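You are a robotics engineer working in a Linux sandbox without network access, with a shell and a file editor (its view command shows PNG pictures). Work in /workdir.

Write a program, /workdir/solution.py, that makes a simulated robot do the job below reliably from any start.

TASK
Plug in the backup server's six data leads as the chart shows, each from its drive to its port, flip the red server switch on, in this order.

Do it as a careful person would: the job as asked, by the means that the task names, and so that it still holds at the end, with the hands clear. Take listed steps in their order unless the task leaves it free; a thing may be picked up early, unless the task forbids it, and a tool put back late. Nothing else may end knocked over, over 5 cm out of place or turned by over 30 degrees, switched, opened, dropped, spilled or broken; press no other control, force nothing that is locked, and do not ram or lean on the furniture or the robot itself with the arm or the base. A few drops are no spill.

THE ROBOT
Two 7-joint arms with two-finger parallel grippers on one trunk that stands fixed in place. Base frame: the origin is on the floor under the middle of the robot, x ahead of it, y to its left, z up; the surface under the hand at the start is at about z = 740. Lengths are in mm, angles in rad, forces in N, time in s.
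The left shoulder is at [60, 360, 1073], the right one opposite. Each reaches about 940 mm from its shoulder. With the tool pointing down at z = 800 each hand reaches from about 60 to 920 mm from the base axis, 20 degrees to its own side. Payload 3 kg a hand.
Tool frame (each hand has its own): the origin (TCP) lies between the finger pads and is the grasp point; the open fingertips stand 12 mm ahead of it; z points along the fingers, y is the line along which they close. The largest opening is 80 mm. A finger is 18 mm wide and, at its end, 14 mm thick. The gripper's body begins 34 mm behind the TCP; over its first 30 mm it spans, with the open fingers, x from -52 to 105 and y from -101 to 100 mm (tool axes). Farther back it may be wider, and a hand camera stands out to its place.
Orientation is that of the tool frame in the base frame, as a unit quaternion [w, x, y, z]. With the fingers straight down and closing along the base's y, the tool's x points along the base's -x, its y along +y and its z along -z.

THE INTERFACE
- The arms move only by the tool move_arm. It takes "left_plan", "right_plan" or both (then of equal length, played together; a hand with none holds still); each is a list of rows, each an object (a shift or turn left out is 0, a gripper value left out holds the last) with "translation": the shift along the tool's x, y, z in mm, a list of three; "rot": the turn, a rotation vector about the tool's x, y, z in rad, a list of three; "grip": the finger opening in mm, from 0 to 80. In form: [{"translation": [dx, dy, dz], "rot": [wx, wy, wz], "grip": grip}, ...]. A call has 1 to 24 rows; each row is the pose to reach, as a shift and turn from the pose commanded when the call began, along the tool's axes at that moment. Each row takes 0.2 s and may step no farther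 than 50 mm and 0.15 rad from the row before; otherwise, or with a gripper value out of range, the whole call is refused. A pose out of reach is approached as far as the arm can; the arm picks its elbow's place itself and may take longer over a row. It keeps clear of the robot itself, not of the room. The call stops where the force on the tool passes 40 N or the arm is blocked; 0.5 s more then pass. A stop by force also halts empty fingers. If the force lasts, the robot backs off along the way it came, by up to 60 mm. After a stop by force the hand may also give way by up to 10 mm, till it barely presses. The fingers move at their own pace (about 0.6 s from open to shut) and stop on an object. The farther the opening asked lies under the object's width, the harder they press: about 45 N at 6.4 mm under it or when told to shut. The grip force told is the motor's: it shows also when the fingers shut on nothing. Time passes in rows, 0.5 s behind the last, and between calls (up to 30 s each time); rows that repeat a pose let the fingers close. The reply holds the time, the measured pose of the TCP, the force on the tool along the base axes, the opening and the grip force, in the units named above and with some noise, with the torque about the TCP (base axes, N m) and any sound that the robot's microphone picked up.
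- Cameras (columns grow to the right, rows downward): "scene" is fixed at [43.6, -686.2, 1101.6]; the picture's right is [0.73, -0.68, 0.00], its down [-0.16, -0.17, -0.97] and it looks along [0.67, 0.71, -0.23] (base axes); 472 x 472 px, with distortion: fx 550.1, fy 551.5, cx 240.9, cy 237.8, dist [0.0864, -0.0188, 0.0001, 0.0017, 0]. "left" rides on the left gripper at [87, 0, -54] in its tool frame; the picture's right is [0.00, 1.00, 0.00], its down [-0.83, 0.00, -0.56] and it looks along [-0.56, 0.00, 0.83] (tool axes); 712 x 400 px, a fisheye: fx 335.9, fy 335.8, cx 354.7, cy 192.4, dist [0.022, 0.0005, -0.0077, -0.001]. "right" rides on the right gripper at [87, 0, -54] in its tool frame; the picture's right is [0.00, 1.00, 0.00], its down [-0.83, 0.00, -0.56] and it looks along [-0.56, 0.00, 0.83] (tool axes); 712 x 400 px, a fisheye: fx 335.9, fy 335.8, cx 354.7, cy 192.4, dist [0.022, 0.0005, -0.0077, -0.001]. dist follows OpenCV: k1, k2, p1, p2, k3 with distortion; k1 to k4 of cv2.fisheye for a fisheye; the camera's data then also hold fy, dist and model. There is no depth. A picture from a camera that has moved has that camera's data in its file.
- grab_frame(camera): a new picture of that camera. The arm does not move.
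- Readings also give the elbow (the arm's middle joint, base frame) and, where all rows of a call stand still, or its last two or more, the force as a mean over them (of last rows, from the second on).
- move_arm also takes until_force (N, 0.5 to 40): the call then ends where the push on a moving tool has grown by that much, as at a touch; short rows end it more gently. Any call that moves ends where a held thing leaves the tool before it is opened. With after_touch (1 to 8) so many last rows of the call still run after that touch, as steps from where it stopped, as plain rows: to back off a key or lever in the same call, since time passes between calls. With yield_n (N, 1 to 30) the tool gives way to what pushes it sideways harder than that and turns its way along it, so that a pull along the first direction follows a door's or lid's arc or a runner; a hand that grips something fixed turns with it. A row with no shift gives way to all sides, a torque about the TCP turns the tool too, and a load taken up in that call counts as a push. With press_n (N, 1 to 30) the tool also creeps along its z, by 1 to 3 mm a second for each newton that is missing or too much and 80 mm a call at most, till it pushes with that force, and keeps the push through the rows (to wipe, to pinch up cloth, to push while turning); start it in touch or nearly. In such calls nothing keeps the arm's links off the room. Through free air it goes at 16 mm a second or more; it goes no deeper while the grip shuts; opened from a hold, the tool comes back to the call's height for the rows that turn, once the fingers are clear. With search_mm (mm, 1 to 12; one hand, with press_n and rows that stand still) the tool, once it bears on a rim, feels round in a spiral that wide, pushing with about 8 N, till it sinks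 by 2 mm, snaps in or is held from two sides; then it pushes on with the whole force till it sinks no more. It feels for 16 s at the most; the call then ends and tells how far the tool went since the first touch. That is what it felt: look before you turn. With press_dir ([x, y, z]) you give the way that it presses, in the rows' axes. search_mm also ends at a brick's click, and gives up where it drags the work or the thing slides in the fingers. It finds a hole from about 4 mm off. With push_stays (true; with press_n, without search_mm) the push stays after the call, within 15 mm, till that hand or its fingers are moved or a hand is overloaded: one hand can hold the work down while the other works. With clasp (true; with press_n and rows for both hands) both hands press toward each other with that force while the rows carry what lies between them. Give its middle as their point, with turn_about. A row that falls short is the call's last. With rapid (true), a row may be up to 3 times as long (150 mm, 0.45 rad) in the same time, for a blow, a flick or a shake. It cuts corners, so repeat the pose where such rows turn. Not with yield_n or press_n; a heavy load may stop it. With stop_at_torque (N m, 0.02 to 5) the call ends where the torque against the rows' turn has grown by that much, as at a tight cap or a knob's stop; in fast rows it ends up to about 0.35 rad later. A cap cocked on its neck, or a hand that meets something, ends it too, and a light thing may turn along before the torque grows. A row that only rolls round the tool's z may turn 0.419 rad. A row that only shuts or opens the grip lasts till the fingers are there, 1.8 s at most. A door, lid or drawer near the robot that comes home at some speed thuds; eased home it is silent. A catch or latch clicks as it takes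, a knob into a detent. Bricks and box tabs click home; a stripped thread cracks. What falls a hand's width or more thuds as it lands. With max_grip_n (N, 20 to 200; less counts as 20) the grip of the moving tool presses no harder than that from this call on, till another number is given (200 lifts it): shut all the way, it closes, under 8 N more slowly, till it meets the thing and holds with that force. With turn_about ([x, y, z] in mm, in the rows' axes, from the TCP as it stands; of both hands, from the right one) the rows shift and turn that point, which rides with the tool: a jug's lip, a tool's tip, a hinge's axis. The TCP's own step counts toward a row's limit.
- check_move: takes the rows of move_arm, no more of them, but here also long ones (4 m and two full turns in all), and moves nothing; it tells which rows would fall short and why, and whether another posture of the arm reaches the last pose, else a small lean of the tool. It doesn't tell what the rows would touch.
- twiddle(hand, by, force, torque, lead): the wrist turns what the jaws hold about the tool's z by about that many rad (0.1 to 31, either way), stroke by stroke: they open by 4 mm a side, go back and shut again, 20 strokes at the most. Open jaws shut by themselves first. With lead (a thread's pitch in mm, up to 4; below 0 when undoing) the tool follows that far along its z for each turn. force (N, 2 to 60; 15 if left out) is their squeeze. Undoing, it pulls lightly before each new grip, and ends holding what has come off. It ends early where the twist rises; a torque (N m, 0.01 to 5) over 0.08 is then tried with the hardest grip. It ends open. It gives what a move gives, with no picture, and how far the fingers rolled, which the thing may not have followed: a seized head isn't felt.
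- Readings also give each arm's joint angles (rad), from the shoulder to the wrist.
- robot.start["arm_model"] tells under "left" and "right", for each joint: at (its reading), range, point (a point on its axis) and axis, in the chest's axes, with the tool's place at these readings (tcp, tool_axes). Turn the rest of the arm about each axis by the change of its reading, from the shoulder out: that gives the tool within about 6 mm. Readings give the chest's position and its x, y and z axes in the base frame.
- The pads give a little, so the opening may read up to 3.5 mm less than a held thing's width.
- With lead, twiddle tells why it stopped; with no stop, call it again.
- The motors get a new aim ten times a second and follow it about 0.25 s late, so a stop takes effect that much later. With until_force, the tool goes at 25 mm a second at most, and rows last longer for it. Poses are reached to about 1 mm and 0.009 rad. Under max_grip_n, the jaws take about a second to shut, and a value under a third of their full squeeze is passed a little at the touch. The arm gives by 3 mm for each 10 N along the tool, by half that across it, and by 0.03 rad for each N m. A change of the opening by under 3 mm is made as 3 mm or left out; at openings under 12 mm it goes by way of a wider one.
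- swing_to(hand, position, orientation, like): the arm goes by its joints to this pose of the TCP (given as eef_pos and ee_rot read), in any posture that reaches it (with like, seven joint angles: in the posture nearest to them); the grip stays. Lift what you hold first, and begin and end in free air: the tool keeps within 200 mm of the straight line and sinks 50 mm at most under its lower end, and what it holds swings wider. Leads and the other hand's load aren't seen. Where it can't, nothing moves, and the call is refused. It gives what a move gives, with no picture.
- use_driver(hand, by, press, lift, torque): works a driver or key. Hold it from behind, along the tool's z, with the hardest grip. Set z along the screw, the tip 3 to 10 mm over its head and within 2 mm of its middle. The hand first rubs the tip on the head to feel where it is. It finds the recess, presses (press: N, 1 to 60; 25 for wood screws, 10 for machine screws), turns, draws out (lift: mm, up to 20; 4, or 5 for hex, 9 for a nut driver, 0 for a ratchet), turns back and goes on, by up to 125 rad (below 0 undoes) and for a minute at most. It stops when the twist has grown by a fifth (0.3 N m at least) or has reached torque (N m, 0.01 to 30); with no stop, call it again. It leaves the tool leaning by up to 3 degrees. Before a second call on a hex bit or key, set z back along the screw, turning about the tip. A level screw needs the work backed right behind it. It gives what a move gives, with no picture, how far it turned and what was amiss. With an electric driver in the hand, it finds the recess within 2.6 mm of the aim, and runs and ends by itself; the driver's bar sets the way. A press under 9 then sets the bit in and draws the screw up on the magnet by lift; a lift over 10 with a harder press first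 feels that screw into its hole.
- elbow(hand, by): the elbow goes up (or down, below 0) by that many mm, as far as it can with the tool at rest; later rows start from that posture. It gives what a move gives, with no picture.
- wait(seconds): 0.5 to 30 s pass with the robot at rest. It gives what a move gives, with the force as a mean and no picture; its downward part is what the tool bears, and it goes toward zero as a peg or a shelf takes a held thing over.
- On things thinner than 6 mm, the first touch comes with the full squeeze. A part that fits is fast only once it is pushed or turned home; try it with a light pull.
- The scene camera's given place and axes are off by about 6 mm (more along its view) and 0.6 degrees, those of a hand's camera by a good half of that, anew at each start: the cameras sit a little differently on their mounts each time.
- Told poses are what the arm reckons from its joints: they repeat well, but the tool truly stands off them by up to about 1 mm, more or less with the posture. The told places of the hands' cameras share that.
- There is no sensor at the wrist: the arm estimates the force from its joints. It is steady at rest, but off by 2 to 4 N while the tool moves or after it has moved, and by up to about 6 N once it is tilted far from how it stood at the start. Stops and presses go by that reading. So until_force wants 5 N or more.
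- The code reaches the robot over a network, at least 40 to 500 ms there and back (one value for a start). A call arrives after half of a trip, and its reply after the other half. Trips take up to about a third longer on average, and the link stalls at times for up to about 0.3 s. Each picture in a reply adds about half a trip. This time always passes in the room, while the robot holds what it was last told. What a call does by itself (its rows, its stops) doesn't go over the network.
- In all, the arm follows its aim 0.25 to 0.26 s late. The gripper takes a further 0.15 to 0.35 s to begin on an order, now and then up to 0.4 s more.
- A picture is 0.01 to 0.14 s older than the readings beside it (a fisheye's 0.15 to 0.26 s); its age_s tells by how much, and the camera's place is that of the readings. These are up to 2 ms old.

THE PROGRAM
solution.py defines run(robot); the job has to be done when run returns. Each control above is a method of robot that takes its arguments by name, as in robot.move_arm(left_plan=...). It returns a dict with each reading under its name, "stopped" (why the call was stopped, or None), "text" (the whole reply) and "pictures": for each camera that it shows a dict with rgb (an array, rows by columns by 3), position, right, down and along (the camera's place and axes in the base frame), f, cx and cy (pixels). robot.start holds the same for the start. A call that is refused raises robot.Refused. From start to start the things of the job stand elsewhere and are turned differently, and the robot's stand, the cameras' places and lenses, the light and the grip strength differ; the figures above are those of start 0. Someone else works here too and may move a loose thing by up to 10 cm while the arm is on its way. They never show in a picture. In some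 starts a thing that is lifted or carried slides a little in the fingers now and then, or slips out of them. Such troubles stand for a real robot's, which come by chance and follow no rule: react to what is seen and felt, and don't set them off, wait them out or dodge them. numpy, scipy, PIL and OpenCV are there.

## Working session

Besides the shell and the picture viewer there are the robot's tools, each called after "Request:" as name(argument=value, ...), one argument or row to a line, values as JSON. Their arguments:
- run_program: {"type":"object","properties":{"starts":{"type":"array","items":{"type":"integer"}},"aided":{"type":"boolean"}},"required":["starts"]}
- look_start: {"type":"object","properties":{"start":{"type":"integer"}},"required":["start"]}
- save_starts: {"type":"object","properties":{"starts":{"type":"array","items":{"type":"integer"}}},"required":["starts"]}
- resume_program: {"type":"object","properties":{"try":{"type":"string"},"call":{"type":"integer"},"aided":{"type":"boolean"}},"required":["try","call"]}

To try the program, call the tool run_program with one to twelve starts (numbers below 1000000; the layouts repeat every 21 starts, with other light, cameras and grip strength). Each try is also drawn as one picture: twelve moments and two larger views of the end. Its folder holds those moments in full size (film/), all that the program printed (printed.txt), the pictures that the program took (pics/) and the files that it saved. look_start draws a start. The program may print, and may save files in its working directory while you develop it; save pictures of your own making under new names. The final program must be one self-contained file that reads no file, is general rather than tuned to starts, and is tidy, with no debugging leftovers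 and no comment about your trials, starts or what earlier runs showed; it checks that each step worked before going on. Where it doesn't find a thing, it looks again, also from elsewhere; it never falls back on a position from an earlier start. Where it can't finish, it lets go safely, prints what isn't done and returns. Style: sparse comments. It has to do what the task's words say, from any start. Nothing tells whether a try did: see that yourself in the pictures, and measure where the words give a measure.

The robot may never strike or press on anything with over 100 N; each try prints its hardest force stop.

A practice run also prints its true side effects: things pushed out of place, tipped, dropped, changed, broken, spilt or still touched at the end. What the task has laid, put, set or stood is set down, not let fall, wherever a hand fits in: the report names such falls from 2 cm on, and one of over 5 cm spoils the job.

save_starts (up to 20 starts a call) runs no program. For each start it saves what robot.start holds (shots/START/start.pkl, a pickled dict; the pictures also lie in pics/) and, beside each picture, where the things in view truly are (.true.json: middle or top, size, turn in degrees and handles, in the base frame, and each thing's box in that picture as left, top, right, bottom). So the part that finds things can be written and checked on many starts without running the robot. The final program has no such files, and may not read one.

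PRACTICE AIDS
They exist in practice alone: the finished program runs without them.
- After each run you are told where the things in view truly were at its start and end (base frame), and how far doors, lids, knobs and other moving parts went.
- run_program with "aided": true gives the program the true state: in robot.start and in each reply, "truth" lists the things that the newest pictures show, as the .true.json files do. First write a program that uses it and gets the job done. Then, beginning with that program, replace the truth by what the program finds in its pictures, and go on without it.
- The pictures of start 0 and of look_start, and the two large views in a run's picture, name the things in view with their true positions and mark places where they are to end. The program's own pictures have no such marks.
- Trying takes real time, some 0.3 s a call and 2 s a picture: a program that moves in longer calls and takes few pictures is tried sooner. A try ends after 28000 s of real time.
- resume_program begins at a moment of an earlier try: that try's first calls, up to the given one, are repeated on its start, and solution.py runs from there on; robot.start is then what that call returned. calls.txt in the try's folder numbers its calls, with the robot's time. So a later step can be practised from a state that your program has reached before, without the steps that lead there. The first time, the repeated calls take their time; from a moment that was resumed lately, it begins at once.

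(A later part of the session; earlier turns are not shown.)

```bash
cd /workdir; cat src/c_plug.py src/d_room.py
```

```text
# A plug's own axes: from the middle of its body along its width, its thickness, and toward its tip.
SIGNS = np.array([[a, b, c] for a in (-1, 1) for b in (-1, 1) for c in (-1, 1)])
BODY = np.vstack([SIGNS * half for half in ([8.4, 4.7, 10.7], [7.2, 5.95, 10.7], [7.2, 4.7, 11.9])])
BLADE = np.vstack([SIGNS * [6, 2.25, 3.5] + 15.5 * Z, SIGNS[1::2] * [5.1, 1.3, 20.9]])
TAIL = ((-14, 3.3), (-17, 2.8), (-22, 2.0), (-26, 2.0))
TIP, SEAT = 21.0, 8.0


def silhouette(view, corners):
    """Points along a convex part's outline in a picture, with the outward normals there."""
    uv = view.project(corners).astype(np.float32)
    ring = cv2.convexHull(uv, returnPoints=False)[:, 0]
    points, normals = [], []
    for a, b in zip(ring, np.roll(ring, -1)):
        count = int(np.linalg.norm(corners[b] - corners[a]) / 2)
        points += [corners[a] + (k + 0.5) / count * (corners[b] - corners[a]) for k in range(count)]
        normals += [(uv[b] - uv[a])[::-1] * [1, -1]] * count
    return np.array(points), unit(normals)


def plug_outline(view, plug, blade=False):
    """The outline of a plug's body and tail, and of its blade if asked."""
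    across = unit(np.cross(plug.R[:, 2], plug.origin - view.pos))
    sideways = unit(view.project(plug.origin + across) - view.project(plug.origin))
    tail = np.array([plug(along * Z) + sign * radius * across for along, radius in TAIL for sign in (1, -1)])
    root = np.array([plug(along * Z) + sign * 4.5 * across for along in (-12, -30) for sign in (1, -1)])
    parts = [(*silhouette(view, plug(BODY)), (root, plug(BLADE))), (tail, np.array([sideways, -sideways] * len(TAIL)), (plug(BODY),))]
    if blade:
        parts.append((*silhouette(view, plug(BLADE)), (plug(BODY),)))
    shown = [~np.any([within(view.project(other), view.project(points) + 1.5 * normals) for other in others], 0)
             for points, normals, others in parts]
    return [np.vstack([part[k][keep] for part, keep in zip(parts, shown)]) for k in (0, 1)]


def within(corners, uv):
    """Which pixels lie in the corners' convex hull."""
    hull = cv2.convexHull(corners.astype(np.float32))[:, 0]
    normals = (np.roll(hull, -1, 0) - hull)[:, ::-1] * [1, -1]
    return (((uv[:, None] - hull) * normals).sum(-1) <= 0).all(1)


def plug_edges(view, image, plug, reach, keep=None):
    """The outline's points, where their edges lie in the image, the normals and the edges' strengths."""
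    points, normals = plug_outline(view, plug, image.ndim == 3)
    if keep:
        shown = keep(points)
        points, normals = points[shown], normals[shown]
    uv = view.project(points)
    steps = np.arange(-reach - 1.5, reach + 1.51, 0.5)
    cut = sample(image, uv[:, None] + steps[:, None] * normals[:, None])
    drop = (cut[:, :-6] + cut[:, 1:-5] + cut[:, 2:-4] - cut[:, 4:-2] - cut[:, 5:-1] - cut[:, 6:]) / 3
    if drop.ndim == 3:
        drop = np.linalg.norm(drop, axis=2)
    steps = steps[3:-3]
    best = (drop * (1 - 0.3 * (steps / reach) ** 2)).argmax(1)
    near = np.maximum(drop, 0) ** 2 * (abs(steps - steps[best][:, None]) <= 1) + 1e-12
    offset = (near * steps).sum(1) / near.sum(1)
    return points, uv + offset[:, None] * normals, normals, drop[range(len(best)), best] * view.inside(uv)


def fit_plug(sights, start, spread, reaches=(7, 5, 4, 3, 2, 2), keep=None):
    """Fit a plug to (view, image) pairs; also tells, for each, the share of the outline that is seen there."""
    basis, x = np.kron(np.eye(2), start.R), np.zeros(6)
    for reach in reaches:
        plug = start.nudged(*(basis @ x).reshape(2, 3))
        slopes, misfits, shares = [], [], []
        for view, image in sights:
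            points, uv, normals, strength = plug_edges(view, image, plug, reach, keep)
            misfit, J, _ = edge_terms(view, plug, points, uv, normals)
            slopes.append(J[strength > 0.25] @ basis)
            misfits.append(misfit[strength > 0.25])
            shares.append(np.mean(np.clip(2 * strength, 0, 1) / (1 + (misfit / 1.2) ** 4)))
        x = x + solve(np.vstack(slopes), np.concatenate(misfits), x, np.array(spread), reach / 3)
    return start.nudged(*(basis @ x).reshape(2, 3)), np.array(shares)


def contrast(view):
    """The picture scaled so that any plain edge counts as one."""
    return cv2.GaussianBlur(np.sqrt(view.rgb.astype(np.float32)), (0, 0), 0.7) / 2


def table_map(view, colour):
    """How much each pixel looks like a lead of this colour lying on the table."""
    if colour != "white":
        return hue_map(view.rgb, colour)
    rgb = cv2.GaussianBlur(view.rgb, (0, 0), 0.7)
    rise = np.log((rgb.min(2) + 8.0) / (cv2.medianBlur(rgb.min(2), 81) + 8.0)).astype(np.float32)
    top = np.maximum(cv2.dilate(rise, np.ones((5, 5))), 0.2)
    return np.clip(2 * rise / top - 0.4, 0, 1) * (rgb.min(2) > 0.7 * rgb.max(2))


def edge_map(view, colour):
    """Planes in which a plug's outline shows against any background."""
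    return contrast(view) if colour == "white" else np.dstack([contrast(view), 0.7 * hue_map(view.rgb, colour)])


def slide_plug(view, image, plug, shifts, keep=None):
    """The plug moved by that of the shifts which lays its outline best on the edges."""
    points, normals = plug_outline(view, plug, True)
    shown = keep(points) if keep else slice(None)
    uv, normals = view.project(points[shown] + shifts[:, None]), normals[shown]
    drop = sample(image, uv - normals) - sample(image, uv + normals)
    score = np.sqrt(np.minimum(np.linalg.norm(drop, axis=-1), 1.5)) + 2 * drop[..., 3:].sum(-1)
    return plug.nudged(shifts[(score.mean(1) - 0.01 * abs(shifts @ plug.R[:, 2])).argmax()], 0 * Z)


def lattice(*axes):
    return np.stack(np.meshgrid(*axes), -1).reshape(-1, len(axes))


def change_map(view, empty):
    """How much each pixel differs from a picture of the same place without the plug."""
    pixels = np.stack(np.meshgrid(*map(np.arange, view.rgb.shape[1::-1])), -1)
    uv = empty.project(view.pos + 500 * view.rays(pixels)).astype(np.float32)
    now, then = (cv2.GaussianBlur(v.rgb.astype(np.float32), (0, 0), 0.8) + 5 for v in (view, empty))
    then = cv2.remap(then, uv[..., 0], uv[..., 1], cv2.INTER_LINEAR, borderMode=cv2.BORDER_REPLICATE)
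    then *= np.median(now / then, (0, 1))
    box = np.ones((3, 3))
    sure = np.maximum(now - cv2.dilate(then, box), cv2.erode(then, box) - now).max(2)
    change = np.linalg.norm(now - then, axis=2)
    level = np.maximum(cv2.dilate(change, np.ones((4, 4))), 14)
    return np.clip(2 * change / level - 0.5, 0, 1) * np.clip(cv2.dilate(cv2.blur(sure, (3, 3)), box) / 4 - 1, 0, 1)


def lying_plugs(view, colour, allowed):
    """The plugs of a colour on the table, best first, as (share of the outline seen, frame)."""
    image = table_map(view, colour)
    corner, size, pitch = np.array([1000.0, 760.0, TABLE + 10]), (760, 370), 2.0
    flat = view.flat(corner, -pitch * Y, -pitch * X, size, image)
    cols, rows = np.meshgrid(np.arange(-21, 22), np.arange(-21, 22))
    turns = np.arange(0, 360, 15) * DEG
    scores = []
    for yaw in turns:
        a, w, _ = np.moveaxis(np.stack([-pitch * rows, -pitch * cols, 0 * rows], -1) @ turn(Z * yaw), -1, 0)
        body = (abs(a) < 10.5) & (abs(w) < 7)
        ring = (abs(w) > 13) & (abs(w) < 19) & (abs(a) < 20) | (a > 27) & (a < 34) & (abs(w) < 14)
        tail = (a < -15) & (a > -34) & (abs(w) < 2.5)
        bank = (a < -20) & (a > -34) & (abs(w) > 7) & (abs(w) < 13)
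        fat, thin = (cv2.filter2D(flat, -1, (on / on.sum() - off / off.sum()).astype(np.float32))
                     for on, off in ((body, ring), (tail, bank)))
        scores.append(np.maximum(fat, 0) * np.clip(thin + 0.3, 0, 1))
    cols, rows = np.meshgrid(*map(np.arange, size))
    places = corner - pitch * (rows[..., None] * X + cols[..., None] * Y)
    score, found = np.max(scores, 0) * allowed(places), []
    for _ in range(5):
        at = np.unravel_index(score.argmax(), score.shape)
        if score[at] < 0.2:
            break
        axis = turn(Z * turns[np.argmax([s[at] for s in scores])]) @ X
        start = Frame(places[at] - 4 * Z, np.array([np.cross(Z, axis), Z, axis]).T)
        scale = view.f[0] / np.linalg.norm(start.origin - view.pos)
        reaches = [max(2, round(mm * scale)) for mm in (5, 4, 3, 2, 1)]
        plug, shares = fit_plug([(view, image)], start, [5, 0.7, 5, 0.03, 0.3, 0.03], reaches)
        found.append((np.sqrt(score[at] * shares[0]), plug))
        score[np.linalg.norm(places - places[at], axis=2) < 20] = 0
    return sorted(found, key=lambda f: -f[0])


def hanging_plug(masks, edges, near, span):
    """The plug that hangs about there, and the shares of its outline seen in each picture."""
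    places = near + lattice(*[np.arange(-s, s + 1, 3.0) for s in span])
    cords, vote = [], 0
    for view, image in masks:
        scale = view.f[0] / np.linalg.norm(near - view.pos)
        small, wide, large = (cv2.blur(image, (int(a * scale), int(b * scale))) for a, b in ((13, 22), (40, 22), (30, 60)))
        cords.append(cv2.GaussianBlur(image, (0, 0), 1.5 * scale) - cv2.GaussianBlur(image, (0, 0), 6 * scale))
        vote = vote + sample(small - 0.6 * wide - 0.6 * large, view.project(places))
    axes = unit(lattice(*[np.arange(-1.2, 1.21, 0.08)] * 2, [-1]))
    starts = []
    for _ in range(6):
        at = vote.argmax()
        tails = places[at] - axes[:, None] * np.array([20, 27, 34])[:, None]
        cord = sum(sample(c, view.project(tails)).mean(1) for (view, _), c in zip(masks, cords))
        starts.append((vote[at] + 1.5 * cord.max(), places[at], axes[cord.argmax()]))
        vote[np.linalg.norm(places - places[at], axis=1) < 15] = -np.inf
    spread, fits = [10, 10, 10, 0.3, 0.3, 0.5], []
    for _, place, axis in sorted(starts, key=lambda s: -s[0])[:2]:
        width = unit(np.cross(Y, axis))
        R = np.array([width, np.cross(axis, width), axis]).T
        for twist in np.arange(0, 180, 22.5) * DEG:
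            rough, _ = fit_plug(masks, Frame(place, R @ turn(Z * twist)), spread[:5] + [0.05], (7, 5, 4))
            fits.append(fit_plug(edges, rough, spread, (4, 3, 2, 2)))
    return fit_plug(edges, max(fits, key=lambda f: f[1].sum())[0], spread, (3, 2, 2, 2))


HAND_BOXES = [((-9, -30, -34), (9, 30, 12)), ((-20, -101, -100), (20, 101, -34)), ((-53, -21, -89), (-25, 21, -47)),
              ((77, -21, -79), (109, 21, -47)), ((-55, -55, -320), (55, 55, -100))]
HAND_POINTS = np.vstack([lattice(*[np.linspace(a, b, (b - a) // 10 + 2) for a, b in zip(*box)]) for box in HAND_BOXES])
FINGER_BOXES = [((-12, -80, -60), (12, 80, 14))]
CHART_BOXES = [((0, -215, -120), (20, 215, 280))]
SHELF = 670.0
LEAN = 48 * DEG
EASY_POSTURE = [0, -0.3, 0, 2.4, 0, 1.2, 0]


def gap(pose, frame, boxes):
    """How far a hand in this pose stays from the boxes."""
    points = frame.local(Frame(*pose)(HAND_POINTS))
    return min(np.linalg.norm(points - np.clip(points, low, high), axis=1).min() for low, high in boxes)


def hidden(eye, places, frame, boxes):
    """Which places lie in or behind the boxes."""
    eye = frame.local(eye)
    rays = frame.local(places) - eye + 1e-6
    covered = False
    for low, high in boxes:
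        a, b = (low - eye - 3) / rays, (high - eye + 3) / rays
        covered = covered | (np.minimum(a, b).max(-1).clip(0) < np.maximum(a, b).min(-1).clip(None, 1))
    return covered


def grip_frame(wide, lean):
    """Where a plug sits in the tool's frame when it is gripped by its width, or else by its thickness."""
    axis, near = np.array([np.sin(lean), 0, np.cos(lean)]), np.array([np.cos(lean), 0, -np.sin(lean)])
    return Frame(7.5 * axis - 5 * near, np.array([Y, -near, axis] if wide else [near, Y, axis]).T)


def lean_of(grip):
    return np.arctan2(grip.R[0, 2], grip.R[2, 2])


def grip_axes(R, grip):
    """For a tool with these axes: the ways from its plug toward the camera, across the fingers, and toward the tip."""
    return (R @ turn(Y * lean_of(grip))).T


def tool_for(plug, grip, heading=0.0):
    """The hand's pose that has a plug in this grip; of the two, the one nearer to the heading."""
    both = [plug.R @ np.diag([s, s, 1]) @ grip.R.T for s in (1, -1)]
    R = min(both, key=lambda R: abs(wrap(heading_of(R) - heading)))
    return plug.origin - R @ grip.origin, R
```

```bash
cd /workdir; cat src/e_room.py src/z_main.py dev/rec.py dev/full.py dev/build.sh dev/ed.py
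```

```text
class Room:
    """The robot with what it knows of the server and the chart."""

    def __init__(self, robot):
        self.arms = Arms(robot)
        self.server = self.chart = None

    def park(self, *hands):
        """Take empty hands up to their own sides, with the elbows upright."""
        for hand in hands:
            pose = np.array([470.0, 350.0 * OUT[hand], 1070.0]), attitude(0, -8 * DEG)
            if not self.arms.swing(hand, pose, EASY_POSTURE):
                self.arms.move(hand, pose, must=False)
                self.arms.swing(hand, pose, EASY_POSTURE)

    def clearance(self, pose):
        to_shelf = SHELF - abs(Frame(*pose)(HAND_POINTS)[:, 1]).max()
        return min(gap(pose, self.server, SERVER_BOXES), gap(pose, self.chart, CHART_BOXES), to_shelf)

    def view_from(self, hand, eye, target):
        self.arms.move(hand, self.arms.facing(hand, eye, target), rest=2, must=False)
        return self.arms.look(hand)

    def survey(self):
        """Find the server and the chart, calibrate the cameras on the labels, and read the chart."""
        arms = self.arms
        server = spot_server([arms.look(h) for h in HANDS])
        self.park(*HANDS)
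        for hand, y in (("left", 100), ("right", -150), ("right", 0)):
            if server is None:
                server = spot_server([self.view_from(hand, np.array([430, y, 1120]), np.array([600, y, TABLE]))])
                self.park(hand)
        if server is None:
            raise Setback("the server was not found")
        views, boards = [], []
        for hand in HANDS:
            o = OUT[hand]
            for eye, target in (((50, 250 * o, 940), (80, 60 * o, 820)), ((0, 60 * o, 1000), (110, 40 * o, 840)),
                                ((-150, 40 * o, 860), (0, 20 * o, 795)), ((-170, 20 * o, 960), (40, 0, 800))):
                views.append(self.view_from(hand, *server(eye, target)))
                if len(views) < 3:
                    server = align_server(views, server)
            boards.append(self.view_from(hand, *server((-110, 70 * o, 1020), (300, 70 * o, 975))))
            self.park(hand)
        self.server, arms.error, share = calibrate(views, align_server(views, server, 5))
        if share < 0.1:
            raise Setback("the server's labels were not found")
        labels = views[2:4] + views[6:]
        for hand in HANDS * 2:
            view = boards.pop(0).correct(arms.error[hand])
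            self.chart = find_chart(view, self.server) or self.chart
            rows = self.chart and read_chart(view, self.chart, labels, self.server)
            if rows:
                return rows
            middle = self.chart(0, 0, 125) if self.chart else self.server(300, 200 * OUT[hand], 975)
            boards.append(self.view_from(hand, middle + [-390, 0, 70], middle))
            self.park(hand)
        raise Setback("the chart could not be read")



    def overview(self):
        """Pictures that between them show every socket."""
        views = []
        for hand in HANDS:
            o = OUT[hand]
            for eye, target in (((-170, 70 * o, 920), (30, 40 * o, 810)), ((-110, 190 * o, 980), (60, 40 * o, 820)),
                                ((-70, 40 * o, 1060), (110, 30 * o, 850))):
                views.append(self.view_from(hand, *self.server(eye, target)))
            self.park(hand)
        return views

    def lamp_lit(self, hand):
        view = self.arms.look(hand)
        lamp, housing = sample(view.rgb[..., 1].astype(float), view.project(self.server(LAMP, LAMP + 9 * Y)))
        return lamp > housing + 80

    def switch_on(self):
        """Press the rocker's raised end with the fingertips' edge; tells whether the server came on."""
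        arms, hand, R = self.arms, "right", attitude(self.server.yaw, 15 * DEG)
        on, since = False, len(arms.sounds)
        for back, force in ((0, 15), (1.5, 25), (-1.5, 35)):
            touch = self.server(ROCKER + back * X) - 12 * R[:, 2] - 9 * R[:, 0]
            arms.move(hand, (touch + 90 * Z + 40 * R[:, 0], R), (touch + 4 * Z, R), step=25, grip=0, rest=2)
            arms.move(hand, (touch - (5 + force / 4) * Z, R), step=2, rest=2, until_force=force, must=False)
            arms.move(hand, (touch + 60 * Z, R), step=15, rest=2)
            on = self.lamp_lit(hand)
            if on:
                break
        self.park(hand)
        return on or arms.heard("click", since)


def plug_in(room):
    """Connect the leads from the middle drives outward and check them; gives those that are not in."""
    rows = sorted(room.survey(), key=lambda row: (2, 1, 0, 3, 4, 5).index(row[1]))
    leads = [Lead(room, *row) for row in rows]
    for _ in range(3):
        for lead in leads:
            if not lead.done:
                lead.connect(leads)
        views = room.overview()
        for lead in leads:
            for end in lead.ends.values():
                end.seated = end.seated and lead.shown(end, views)
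        if all(lead.done for lead in leads):
            break
    return [lead.colour for lead in leads if not lead.done]


def run(robot):
    room = Room(robot)
    try:
        missing = plug_in(room)
        if missing:
            print(f"Not done: these leads are not plugged in: {', '.join(missing)}. The switch was left off.")
        elif room.switch_on():
            print("All six leads are plugged in, and the server is on.")
        else:
            print("Not done: the leads are plugged in, but the switch did not come on.")
    except Setback as why:
        print(f"Not done: {why}. The leads may be incomplete, and the server is not known to be on.")
import pickle as _pk, time as _time, traceback as _tb
np.set_printoptions(precision=1,suppress=True,linewidth=200)
TRUST=[False]; _n=[0]; TAG=['']; TRUTH=[None]; COL=['']; LAST=[None]
_log=open('log.txt','w',buffering=1)
def note(*a): _log.write('   # '+' '.join(map(str,a))+'\n')
def _look(self,hand):
    r=self.robot.grab_frame(camera=hand); p=dict(r['pictures'][hand]); v=View(p,hand).correct(self.error[hand])
    p['rgb']=cv2.imencode('.png',v.rgb)[1]; _n[0]+=1; TRUTH[0]=v.truth=r.get('truth'); v.name=f'{_n[0]:03d}{hand[0]}_{COL[0][:1]}{TAG[0]}'
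    L=LAST[0]; held={h:(f.origin,f.R) for h,f in L.held.items()} if L else {}
    _pk.dump(dict(pic=p,hand=hand,error=self.error[hand],truth=v.truth,poses={h:self.pose(h) for h in HANDS},widths={h:self.width(h) for h in HANDS},time=self.read['time'],colour=COL[0],held=held,spot=L.spot if L else None,wide={h:e.wide for h,e in L.ends.items()} if L else None),open(v.name+'.pk','wb'))
    return v
Arms.look=_look
def things(name): return [t for t in TRUTH[0] or [] if t['name']==name]
def versus(plug):
    ts=things(COL[0]+' plug')
    if not ts: return 'no truth'
    c=plug(0.5*Z); t=min(ts,key=lambda t:np.linalg.norm(t['centre']-c)); w=plug.R[:,0]
    return f"d{(c-t['centre']).round(1)} yaw{wrap(np.arctan2(w[1],w[0])-t['yaw']*DEG,np.pi)/DEG:.0f} tilt{np.arccos(np.clip(-plug.R[2,2],-1,1))/DEG:.0f}/{t['tilt']}"
_call=Arms.call; _calls=[0]
def _logged(self,name,**a):
    try: return _call(self,name,**a)
    finally:
        r=self.read; hs=[h for h in HANDS if h+'_plan' in a or a.get('hand')==h]
        extra=[l for l in r['text'].split('\n') if not l.startswith(('left_','right_','chest','time','left joints','right joints'))]
        for h in hs or ['']:
            if h:
                p,R=self.pose(h)
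                _log.write(f"{r['time']:6.1f} {COL[0][:1]}{TAG[0]} {name[:4]} {h[0]} p{p.round().astype(int)} hd{heading_of(R)/DEG:.0f} ln{np.arccos(np.clip(-R[2,2],-1,1))/DEG:.0f} w{self.width(h)} F{np.round(r[h+'_wrist_force']).astype(int)} el{np.round(r[h+'_elbow']).astype(int)} q{np.round(r[h+'_joint angles'],1)} {' | '.join(extra)}\n")
            else: _log.write(f"{r['time']:6.1f} {TAG[0]} {name} {' | '.join(extra)}\n")
Arms.call=_logged
def _tagged(cls,name):
    f=getattr(cls,name)
    def g(self,*a,**k):
        old=TAG[0]; TAG[0]=name
        if cls is Lead: COL[0]=self.colour; LAST[0]=self
        if name=='connect': note('LEAD',self.colour)
        try:
            r=f(self,*a,**k)
            if name=='hanging': note('HANG',_n[0],(r[0].origin-self.spot).round(),versus(r[0]))
            if name=='inspect':
                h=a[0]; off=self.ends[h].grip.inner(self.held[h]); note('HELD',_n[0],h,'off',off.origin.round(1),'lean',round(np.arctan2(self.held[h].R[0,2],self.held[h].R[2,2])/DEG),'w',self.arms.width(h),self.ready(h),versus(self.arms.tool_of(r).carry(self.held[h])))
            if name=='twist_for': note('TWIST',round(r/DEG))
            if name=='between_fingers': note('AROUND',_n[0],'moved',(grip_axes(self.arms.aim[a[0]][1],self.ends[a[0]].grip)@(r.origin-a[1].origin)).round(1),versus(r))
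            if name=='press': note('PRESS',a[0],[round(x/DEG) for x in a[1:]],r,'depth',round(self.depth(a[0]),1))
            if name=='on_table': note('TABLE',_n[0],[(round(float(s),2),p.origin[:2].round().tolist(),versus(p)) for s,p in r[:3]])
            if name=='shown': note('SHOWN',self.colour,a[0].socket,r); r=r or TRUST[0]
            if name=='survey':
                _pk.dump(dict(server=(self.server.origin,self.server.R),chart=(self.chart.origin,self.chart.R),error=self.arms.error,mount=self.arms.mount,rows=r),open('state.pk','wb'))
            return r
        except Setback as e:
            if not hasattr(e,'seen'): e.seen=1; note('SETBACK',name,e)
            raise
        finally: TAG[0]=old
    setattr(cls,name,g)
for _name in [n for n in 'on_table search pick hoist hanging twist_for between_fingers catch inspect let_hang to_drive to_port press insert leave withdraw unplug shown set_down connect'.split() if hasattr(Lead,n)]: _tagged(Lead,_name)
for _name in [n for n in 'survey switch_on overview'.split() if hasattr(Room,n)]: _tagged(Room,_name)
_fit=fit_plug; SH=[None]
_hp=hanging_plug
def hanging_plug(*a):
    r=_hp(*a); note('shares',r[1].round(2).tolist(),versus(r[0])); return r
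_reach=Arms.reaches
def _reaches(self,hand,*poses):
    r=_reach(self,hand,*poses)
    if not r: note('REACH',r,hand,poses[-1][0].round(),self.robot.check_move(**{hand+'_plan':self.rows(hand,poses)})['text'][:400].replace('\n',' | '))
    _calls[0]+=1
    return r
Arms.reaches=_reaches
def restore(robot,run,shot=None,row=None):
    """dev: rebuild the state of an earlier try"""
    d=_pk.load(open(f'/workdir/runs/{run}/state.pk','rb'))
    arms=Arms.__new__(Arms); arms.robot=robot; arms.read=robot.start; arms.aim={h:arms.pose(h) for h in HANDS}; arms.error=d['error']; arms.mount=d['mount']; arms.sounds=[]
    arms.gripped={h:arms.width(h) for h in HANDS if 1<arms.width(h)<19}
    room=Room.__new__(Room); room.arms=arms; room.server=Frame(*d['server']); room.chart=Frame(*d['chart']); room.rows=d['rows']
    _pk.dump(d,open('state.pk','wb'))
    if shot is None: return room,None
    import glob; s=_pk.load(open(glob.glob(f'/workdir/runs/{run}/{shot:03d}*.pk')[0],'rb'))
    lead=Lead(room,*[r for r in d['rows'] if r[0]==s['colour']][0]); lead.held={h:Frame(*f) for h,f in s['held'].items()}; LAST[0]=lead; COL[0]=lead.colour
    return room,lead
_run=run
def run(robot):
    TRUST[0]=True
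    try: _run(robot)
    except Exception: print(_tb.format_exc()[-900:])
#!/bin/bash
cd /workdir; cat src/*.py dev/rec.py "$@" > solution.py; python3 -m py_compile solution.py
def sub(f,*pairs):
    f='/workdir/'+f; s=open(f).read()
    for a,b in pairs:
        assert a in s,(f,a); s=s.replace(a,b)
    open(f,'w').write(s)
def between(f,a,b,new):
    f='/workdir/'+f; s=open(f).read(); i=s.index(a); j=s.index(b,i+1) if b else len(s)
    open(f,'w').write(s[:i]+new+s[j:])
```

```bash
cd /workdir; cat src/f_lead.py
```

```text
class End:
    """One end of a lead: its socket, and the heading and grip of the hand that serves it."""

    def __init__(self, server, socket):
        self.server, self.socket = server, socket
        self.seated = False
        self.serve_from(0)

    def serve_from(self, turned):
        """From the side a plug is gripped by its width, from the front by its thickness."""
        self.wide, self.heading = turned != 0, self.server.yaw + turned
        self.width = 16.4 if self.wide else 11.6
        self.grip = grip_frame(self.wide, (50 if self.wide else 47) * DEG)

    def plug(self, height=-SEAT):
        """The plug upright, with its tip so high over the socket's rim."""
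        return self.server.carry(Frame(self.socket + (TIP + height) * Z, np.diag([1.0, -1.0, -1.0])))

    def pose(self):
        return tool_for(self.plug(), self.grip, self.heading)


class Lead:
    """One lead and its way from the table into its sockets, an end in each hand."""

    def __init__(self, room, colour, drive, port):
        self.room, self.arms, self.server, self.colour = room, room.arms, room.server, colour
        self.driver = "left" if drive < 3 else "right"
        self.porter = OTHER[self.driver]
        self.drive, self.port = End(self.server, DRIVES[drive]), End(self.server, PORTS[port])
        self.ends = {self.driver: self.drive, self.porter: self.port}
        self.spot = np.array([np.clip(self.server(-110, 0, 0)[0], 365, 400), 0, 930])
        self.held = {}
        self.caught = set()
        self.empty = {}
        self.shunned = []

    @property
    def done(self):
        return self.drive.seated and self.port.seated

    def choose_side(self, others):
        """Serve the drive from the side, unless the chart, the arm's reach or another plug forbids it."""
        drive, out = self.drive, OUT[self.driver]
        drive.serve_from(outward(self.driver))
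        crowded = any(lead.drive.seated and out * (lead.drive.socket - drive.socket)[1] > 0 for lead in others)
        if crowded or gap(drive.pose(), self.room.chart, CHART_BOXES) < 6 or not self.arms.reaches(self.driver, drive.pose()):
            drive.serve_from(0)

    def ready(self, hand):
        """Whether a hand holds its plug so that it can be put in."""
        end = self.ends[hand]
        if hand not in self.caught or hand not in self.arms.gripped or abs(self.arms.width(hand) - end.width) > 1.4:
            return False
        off = end.grip.inner(self.held[hand])
        return -4 < off.origin[2] < 7 and np.linalg.norm(off.origin[:2]) < 6 and off.R[2, 2] > np.cos(10 * DEG)

    def on_table(self, view):
        """The lead's plugs that a picture shows on the table, with how sure each is."""
        screens = ((self.server, SERVER_BOXES), (self.room.chart, CHART_BOXES), (self.arms.tool_of(view), FINGER_BOXES))

        def allowed(places):
            free = (places[..., 0] > 300) & (places[..., 0] < 900) & (abs(places[..., 1] - 70) < 570)
            return free & ~np.any([hidden(view.pos, places, *screen) for screen in screens], 0)

        return [(share, plug) for share, plug in lying_plugs(view, self.colour, allowed) if share > 0.5]

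    def best_pick(self, plugs, hands=HANDS, sure=0.0):
        """The (hand, pose, plug) that is surest and leaves the most room, or None."""
        options = []
        for share, plug in plugs:
            axis = unit(plug.R[:, 2] * [1, 1, 0])
            R = attitude(np.arctan2(-axis[1], -axis[0]))
            share -= 0.1 * sum(np.linalg.norm(plug.origin - place) < 15 for place in self.shunned)
            for roll in (0, -4, 4) if share > sure else ():
                rolled = turn(axis * roll * DEG) @ R
                pose = plug.origin * [1, 1, 0] + (TABLE + 6) * Z - rolled[:, 2] * (9 + abs(roll) / 4), rolled
                room = self.room.clearance(pose)
                for hand in hands:
                    side = np.clip(OUT[hand] * self.server.local(plug.origin)[1], -100, 100)
                    way = np.linalg.norm((pose[0] - self.arms.aim[hand][0])[:2])
                    if room > 3 and side > -100:
                        options.append((60 * share + min(room, 15) - abs(roll) + side / 10 - min(way, 30) / 4, hand, pose, plug))
        for _, hand, pose, plug in sorted(options, key=lambda o: -o[0]):
            if self.arms.reaches(hand, (pose[0] + 80 * Z, pose[1]), pose):
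                return hand, pose, plug
        return None

    def search(self):
        plugs = [found for hand in HANDS for found in self.on_table(self.arms.look(hand))]
        for x, y in ((400, 350), (420, 80), (680, 400)):
            for hand in HANDS:
                choice = self.best_pick(plugs, sure=0.8)
                if choice:
                    return choice
                target = np.array([x, y * OUT[hand], TABLE])
                plugs += self.on_table(self.room.view_from(hand, target + [-90, 0, 320], target))
                self.room.park(hand)
        choice = self.best_pick(plugs, sure=0.4)
        if choice is None:
            raise Setback(f"no {self.colour} plug was found within reach")
        return choice

    def take(self, hand, pose, plug):
        """Close the last bit of the way and grip a plug that is there; tells whether the hand has it."""
        arms = self.arms
        arms.move(hand, pose, step=12, rest=1, until_force=12, must=False)
        if np.linalg.norm(arms.pose(hand)[0] - pose[0]) < 4 and 9.5 < arms.shut(hand) < 18.2:
            self.held[hand] = Frame(*pose).inner(plug)
            self.caught.discard(hand)
            return True
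        arms.open(hand, 28)
        return False

    def pick(self):
        """Take one of the plugs off the table."""
        arms = self.arms
        self.room.park(*HANDS)
        hand, pose, plug = self.search()
        arms.move(hand, (pose[0] * [1, 1, 0] + 1000 * Z, pose[1]), grip=25)
        for _ in range(4):
            arms.move(hand, (pose[0] + 80 * Z, pose[1]), rest=2)
            near = [found for found in self.on_table(arms.look(hand)) if np.linalg.norm(found[1].origin - plug.origin) < 130]
            choice = self.best_pick(near, [hand], 0.4)
            if choice is None:
                break
            moved = np.linalg.norm(choice[1][0] - pose[0])
            _, pose, plug = choice
            if moved < 12:
                arms.move(hand, (pose[0] + 22 * Z, pose[1]), step=30)
                if self.take(hand, pose, plug):
                    return
                break
        self.shunned.append(plug.origin)
        raise Setback(f"the {self.colour} plug was not taken")

    def hang_pose(self, hand):
        """Where a hand must be for the lead's other plug to hang at the spot."""
        R = attitude(outward(hand))
        drop = 355 if lean_of(self.held[hand]) > 70 * DEG else 320
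        return self.spot + 67 * R[:, 0] + drop * Z, R

    def hoist(self, hand):
        """Lift the lead till it hangs free, and bring it to the spot past the server."""
        arms = self.arms
        (p, R), top = arms.aim[hand], self.hang_pose(hand)
        halfway = blend(hand, (p, R), top, 0.5)[1]
        if p[2] < 800:
            y = OUT[hand] * np.clip(OUT[hand] * p[1], max(240 + OUT[hand] * self.server.origin[1], 200), 400)
            beside = np.array([self.spot[0], y, 0])
            arms.move(hand, (p + 60 * Z + 50 * R[:, 0], R), (beside + 1050 * Z, halfway), (beside + top[0][2] * Z, top[1]), step=30)
        elif p[2] < 1150:
            arms.move(hand, (p + 60 * Z - 30 * X, R), (np.array([min(p[0], 580), p[1], top[0][2]]), halfway), step=25)
        away = arms.aim[hand][0] - self.spot
        if np.linalg.norm(away[:2]) > 120 or abs(arms.aim[hand][0] - top[0])[2] > 30:
            arms.move(hand, top, step=20)

    def circle(self, hand):
        """Three pictures of the spot."""
        eyes = [self.spot + 195 * attitude(outward(hand, degrees))[:, 0] + 55 * Z for degrees in (146, 123, 100)]
        return [self.room.view_from(hand, eye, self.spot + 10 * Z) for eye in eyes]

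    def hanging(self, hand):
        """The hanging plug, and the pictures that show it with their edges."""
        arms, holder = self.arms, OTHER[hand]
        if self.colour == "white" and hand not in self.empty:
            pose = arms.aim[holder]
            arms.shift(holder, 200 * OUT[holder] * Y, step=25)
            self.empty[hand] = self.circle(hand)
            arms.move(holder, pose, step=20, rest=12)
        for enough in (0.68, 0.62, 0.5):
            views = self.circle(hand)
            if self.colour == "white":
                masks = [(view, change_map(view, before)) for view, before in zip(views, self.empty[hand])]
            else:
                masks = [(view, hue_map(view.rgb, self.colour)) for view in views]
            edges = [(view, edge_map(view, self.colour)) for view in views]
            plug, shares = hanging_plug(masks, edges, self.spot, (60, 60, 48))
            if shares.min() > enough and shares.mean() > enough + 0.09:
                return plug, edges
        self.empty.clear()
        raise Setback(f"the hanging {self.colour} plug was not seen")

    def twist_for(self, hand, plug, reluctance):
        """How the holder should turn the hanging plug: to face the other hand, with any kink leaning away from it."""
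        grip, holder = self.ends[hand].grip, OTHER[hand]
        options = []
        for sign in (1, -1):
            R = plug.R @ np.diag([sign, sign, 1]) @ grip.R.T
            toward = max(grip_axes(R, grip)[0, 2] / DEG - 3, 0)
            for degrees in np.arange(-355, 360, 5):
                facing = spread_of(hand, turn(Z * degrees * DEG) @ R)
                holding = spread_of(holder, self.arms.aim[holder][1]) - OUT[holder] * degrees
                if 97 < facing < 143 and -68 < holding < 245:
                    options.append((toward + reluctance * (degrees != 0) + abs(degrees) / 200 + abs(facing - 117) / 15, degrees * DEG))
        return min(options)[1]

    def present(self, hand):
        """Have the holder bring the hanging plug to the spot, turned to suit this hand."""
        arms, holder = self.arms, OTHER[hand]
        for reluctance in (2, 4, 7, 12, 20):
            plug, sights = self.hanging(hand)
            twist = self.twist_for(hand, plug, reluctance)
            if twist == 0 and np.linalg.norm(plug.origin - self.spot) < 35:
                return plug, sights
            p, R = arms.aim[holder]
            path = []
            # A little lift on the way makes the plug follow the cord's twist.
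            for s in np.linspace(0, 1, int(abs(twist) / 0.13) + 5):
                spin = turn(Z * twist * s)
                place = plug.origin + s * (self.spot - plug.origin) + spin @ (p - plug.origin)
                path.append((np.minimum(place, [np.inf, np.inf, 1300]) + 25 * (1 - s) * Z, spin @ R))
            arms.move(holder, *path, rest=8, must=False)
        raise Setback(f"the {self.colour} plug would not hang to suit")

    def catch(self, hand):
        """Take the plug that hangs from the other hand."""
        arms, grip = self.arms, self.ends[hand].grip
        arms.move(hand, (self.spot + [30, 200 * OUT[hand], 80], attitude(outward(hand, 120), 35 * DEG)), grip=50, must=False)
        plug, sights = self.present(hand)
        p, R = tool_for(plug, grip, outward(hand, 120))
        arms.move(hand, (p + 45 * grip_axes(R, grip)[0], R), step=30, rest=2)
        view = arms.look(hand)
        plug, _ = fit_plug(sights + [(view, edge_map(view, self.colour))], plug, [3, 3, 3, 0.1, 0.1, 0.2], (4, 3, 2, 2))
        for _ in range(3):
            p, R = tool_for(plug, grip, outward(hand, 120))
            arms.move(hand, (p, R), step=12, rest=3)
            plug = self.between_fingers(hand, plug)
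            self.held[hand] = Frame(*arms.pose(hand)).inner(plug)
            off = grip_axes(np.eye(3), grip) @ (self.held[hand].origin - grip.origin)
            if off[0] > -3.5 and abs(off[2]) < 2:
                break
        if off[0] < -6 or arms.shut(hand) < 1:
            arms.open(hand, 50)
            arms.shift(hand, 60 * grip_axes(R, grip)[0], step=20)
            raise Setback(f"the hanging {self.colour} plug was missed")
        self.caught.add(hand)
        self.inspect(hand)

    def between_fingers(self, hand, plug):
        view = self.arms.look(hand)
        image = edge_map(view, self.colour)
        ray, axes = unit(plug.origin - view.pos), grip_axes(self.arms.aim[hand][1], self.ends[hand].grip)
        shifts = lattice(np.arange(-4, 19, 2), np.arange(-5, 5.1, 0.5), np.arange(-6, 4.1, 0.5)) @ [ray, axes[1], axes[2]]
        return fit_plug([(view, image)], slide_plug(view, image, plug, shifts), [2, 2, 2, 0.02, 0.02, 0.02], (3, 2, 2))[0]

    def inspect(self, hand):
        """See how the plug sits in the fingers."""
        view = self.arms.look(hand)
        image, tool, wide = edge_map(view, self.colour), self.arms.tool_of(view), self.ends[hand].wide
        plug = tool.carry(Frame(self.held[hand].origin * [1, 0, 1], grip_frame(wide, lean_of(self.held[hand])).R))

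        def clear_of_pads(points):
            x, y, z = tool.local(points).T
            return (abs(y) < 4) | ((z + 54) / (87 - x) > 66 / 78 + 0.02)

        ray, axes = unit(plug.origin - view.pos), grip_axes(tool.R, self.held[hand])
        shifts = lattice([0], np.arange(-1, 1.1, 0.5), np.arange(-8, 8.1, 0.5)) @ [ray, axes[1], axes[2]]
        spread = [0.6, 1.5, 2, 0.02, 0.01, 0.01] if wide else [1.5, 0.6, 2, 0.01, 0.02, 0.01]
        plug, _ = fit_plug([(view, image)], slide_plug(view, image, plug, shifts, clear_of_pads), spread, (4, 3, 2, 2), clear_of_pads)
        self.held[hand] = tool.inner(plug)
        return view

    def abreast(self, hand):
        return self.spot + [0, 110 * OUT[hand], 160], attitude(outward(hand), 25 * DEG)

    def come_abreast(self):
        """Bring the hands side by side, with the lead slack between them."""
        upper = max(HANDS, key=lambda h: self.arms.aim[h][0][2])
        p, R = self.hang_pose(upper)
        if self.arms.aim[upper][0][2] > 1200:
            self.arms.move(upper, (p - 50 * Z, R))
        self.arms.travel({h: [self.abreast(h)] for h in HANDS}, step=25)

    def let_hang(self, hand):
        """With both ends held: bring one hand under the other and let its plug go."""
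        arms, holder = self.arms, OTHER[hand]
        if arms.aim[hand][0][2] > arms.aim[holder][0][2] - 200:
            self.come_abreast()
            low = self.spot + 25 * Z, attitude(outward(hand, 105), np.clip(lean_of(self.held[hand]), LEAN, 70 * DEG))
            arms.travel({hand: [low], holder: [self.hang_pose(holder)]}, step=25)
        arms.open(hand, 50)
        arms.move(hand, (self.spot + [30, 130 * OUT[hand], 30], attitude(outward(hand, 110), LEAN)), step=30)

    def fetch(self):
        """Get each end into its hand, in the grip that its socket needs."""
        for _ in range(10):
            holders = sorted(self.arms.gripped, key=lambda h: self.arms.aim[h][0][2])
            unready = [h for h in holders if not self.ready(h)]
            if not holders:
                self.pick()
            elif len(holders) == 1:
                self.hoist(holders[0])
                self.catch(OTHER[holders[0]])
            elif unready:
                self.let_hang(unready[0])
            else:
                return
        raise Setback(f"the {self.colour} plugs could not be gripped well")

    def over(self, hand, height, shift=0.0):
        """The hand's pose that has the tip of its plug so high over the socket."""
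        end = self.ends[hand]
        return tool_for(end.plug(height).nudged(shift, 0 * Z), self.held[hand], end.heading)

    def aside(self):
        """Where the port's hand waits while the other is at the drive."""
        return self.server(70, self.drive.socket[1] + 200 * OUT[self.porter], 1040), attitude(outward(self.porter))

    def to_drive(self):
        driver, porter = self.driver, self.porter
        p, R = self.over(driver, 130)
        self.come_abreast()
        self.arms.travel({driver: [(p, attitude(outward(driver), 20 * DEG))], porter: [self.aside()]}, step=30)
        self.arms.move(driver, self.over(driver, 100), self.over(driver, 20), step=25, rest=2)

    def to_port(self):
        hand = self.porter
        end, front = self.ends[hand], self.server.R[:, 0]
        p, R = self.over(hand, 20)
        self.arms.move(hand, (p - 70 * front + 190 * Z, attitude(end.heading, 10 * DEG)), (p - 70 * front + 50 * Z, R), step=30)
        self.arms.move(hand, (p, R), step=15, rest=2)

    def depth(self, hand):
        tip = Frame(*self.arms.pose(hand))(self.held[hand](TIP * Z))
        return (self.ends[hand].socket - self.server.local(tip))[2]

    def press(self, hand, rock=0.0):
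        """Push the plug down, rocking it about its tip; tells whether it snapped in."""
        arms, since = self.arms, len(self.arms.sounds)
        rows = [{"rot": [0, rock * min(1, (i + 1) / 3), 0]} for i in range(7)]
        options = {"press_n": 30, "turn_about": self.held[hand](TIP * Z).tolist()} if rock else {"press_n": 25}
        arms.call("move_arm", **{hand + "_plan": rows}, press_dir=(-arms.aim[hand][1][2]).tolist(), **options)
        arms.settle(hand)
        return arms.heard("snap", since)

    def insert(self, hand):
        """Try for the socket's mouth, mainly along the line of sight, where the plug's place is least sure."""
        arms, end = self.arms, self.ends[hand]
        for probe in ((0, 0), (2.5, 0), (-2.5, 0), (5, 0), (-5, 0), (0, 2), (0, -2), (7.5, 0), (-7.5, 0)):
            self.inspect(hand)
            if not self.ready(hand):
                break
            shift = attitude(end.heading)[:, :2] @ probe
            arms.move(hand, self.over(hand, 8, shift), self.over(hand, 2, shift), step=8, rest=2)
            free = arms.force(hand)
            end.seated = self.press(hand)
            for rock in (-5, 10, -15, 20):
                if not end.seated and self.depth(hand) > 2:
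                    end.seated = self.press(hand, rock * DEG)
            arms.shift(hand, 0.45 * (arms.force(hand) - free), rest=1, must=False)
            arms.settle(hand)
            if end.seated:
                return self.leave(hand)
            p, R = arms.aim[hand]
            arms.move(hand, (p + 15 * Z, R), self.over(hand, 20), step=8, rest=2)
        self.caught.discard(hand)
        raise Setback(f"the {self.colour} plug did not go in")

    def way_out(self, p, R):
        back = p - 45 * R[:, 2]
        return (back, R), ((back - 40 * R[:, 2]) * [1, 1, 0] + 1040 * Z, attitude(heading_of(R), 15 * DEG))

    def leave(self, hand):
        """Let go of a seated plug and draw back from it."""
        arms = self.arms
        arms.open(hand, self.ends[hand].width + 14)
        arms.settle(hand)
        back, high = self.way_out(*arms.aim[hand])
        arms.move(hand, back, step=15)
        arms.move(hand, high, step=35)
        self.room.park(hand)

    def unplug(self, hand):
        """Pull the only seated plug out again, so that the other end can be caught as it hangs."""
        arms, end = self.arms, self.ends[hand]
        if OTHER[hand] in arms.gripped:
            arms.move(OTHER[hand], self.aside(), step=30)
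        back, high = self.way_out(*end.pose())
        arms.move(hand, high, back, step=35, grip=end.width + 14)
        taken = self.take(hand, end.pose(), end.plug())
        if taken or not self.shown(end, [arms.look(hand)]):
            end.seated = False
        if not taken:
            raise Setback(f"the seated {self.colour} plug was not taken")
        since = len(arms.sounds)
        end.seated = not (arms.shift(hand, 30 * Z, step=3, must=False) or arms.heard("pop", since))
        if end.seated:
            raise Setback(f"the {self.colour} plug would not come out")
        arms.shift(hand, 60 * Z, step=20)

    def withdraw(self):
        """Get both hands up into free air after a setback."""
        arms = self.arms
        for hand in HANDS:
            p, R = arms.aim[hand]
            if hand in arms.gripped and self.ends[hand].seated:
                self.leave(hand)
            elif hand not in arms.gripped:
                back = p - 40 * R[:, 2]
                arms.move(hand, (back, R), (back + max(1000 - back[2], 0) * Z, R), step=30, must=False)
                self.room.park(hand)
            elif 800 < p[2] < 930:
                arms.move(hand, (p * [1, 1, 0] + 930 * Z, R), step=25, must=False)

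    def set_down(self):
        """Lay what the hands still hold on the table in front of the server."""
        arms = self.arms
        holders = list(arms.gripped)
        arms.gripped = {}
        places = {h: np.array([max(self.server(-130, 0, 0)[0], 350), self.server.origin[1] + 130 * OUT[h], 0]) for h in holders}
        if holders:
            arms.travel({h: [(places[h] + 1000 * Z, attitude(outward(h), 30 * DEG))] for h in holders}, step=25, must=False)
            arms.travel({h: [(places[h] + (TABLE + 25) * Z, arms.aim[h][1])] for h in holders}, step=20, until_force=10, must=False)
        for hand in holders:
            arms.open(hand, 50)
        self.withdraw()

    def shown(self, end, views):
        """Whether any of the pictures shows the plug all the way down in its socket."""
        plug, covers = end.plug(), []
        for view in views:
            if self.colour == "white":
                image = np.clip(view.rgb.min(2) / 30 - 1.5, 0, 1) * (view.rgb.min(2) > 0.65 * view.rgb.max(2))
            else:
                image = hue_map(view.rgb, self.colour)
            toward = unit((view.pos - plug.origin) * [1, 1, 0])
            bands = [lattice([7], [-3, 0, 3], [z - 1.5, z + 1.5]) @ [toward, np.cross(Z, toward), Z] for z in (-7, 0, 7)]
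            covers.append(min(sample(image, view.project(plug.origin + band)).mean() for band in bands))
        return max(covers) > 0.5

    def connect(self, others):
        """Seat both ends, from whatever state the lead is in."""
        self.choose_side(others)
        for attempt in range(8):
            try:
                if attempt:
                    self.withdraw()
                if self.port.seated and not self.drive.seated:
                    self.unplug(self.porter)
                if self.drive.seated and not self.port.seated and not self.ready(self.porter):
                    self.unplug(self.driver)
                if not self.drive.seated:
                    self.fetch()
                    self.to_drive()
                    self.insert(self.driver)
                if not self.port.seated:
                    self.to_port()
                    self.insert(self.porter)
                return
            except Setback as why:
                print(f"{self.arms.read['time']:.0f} s: {why}")
        self.set_down()
```

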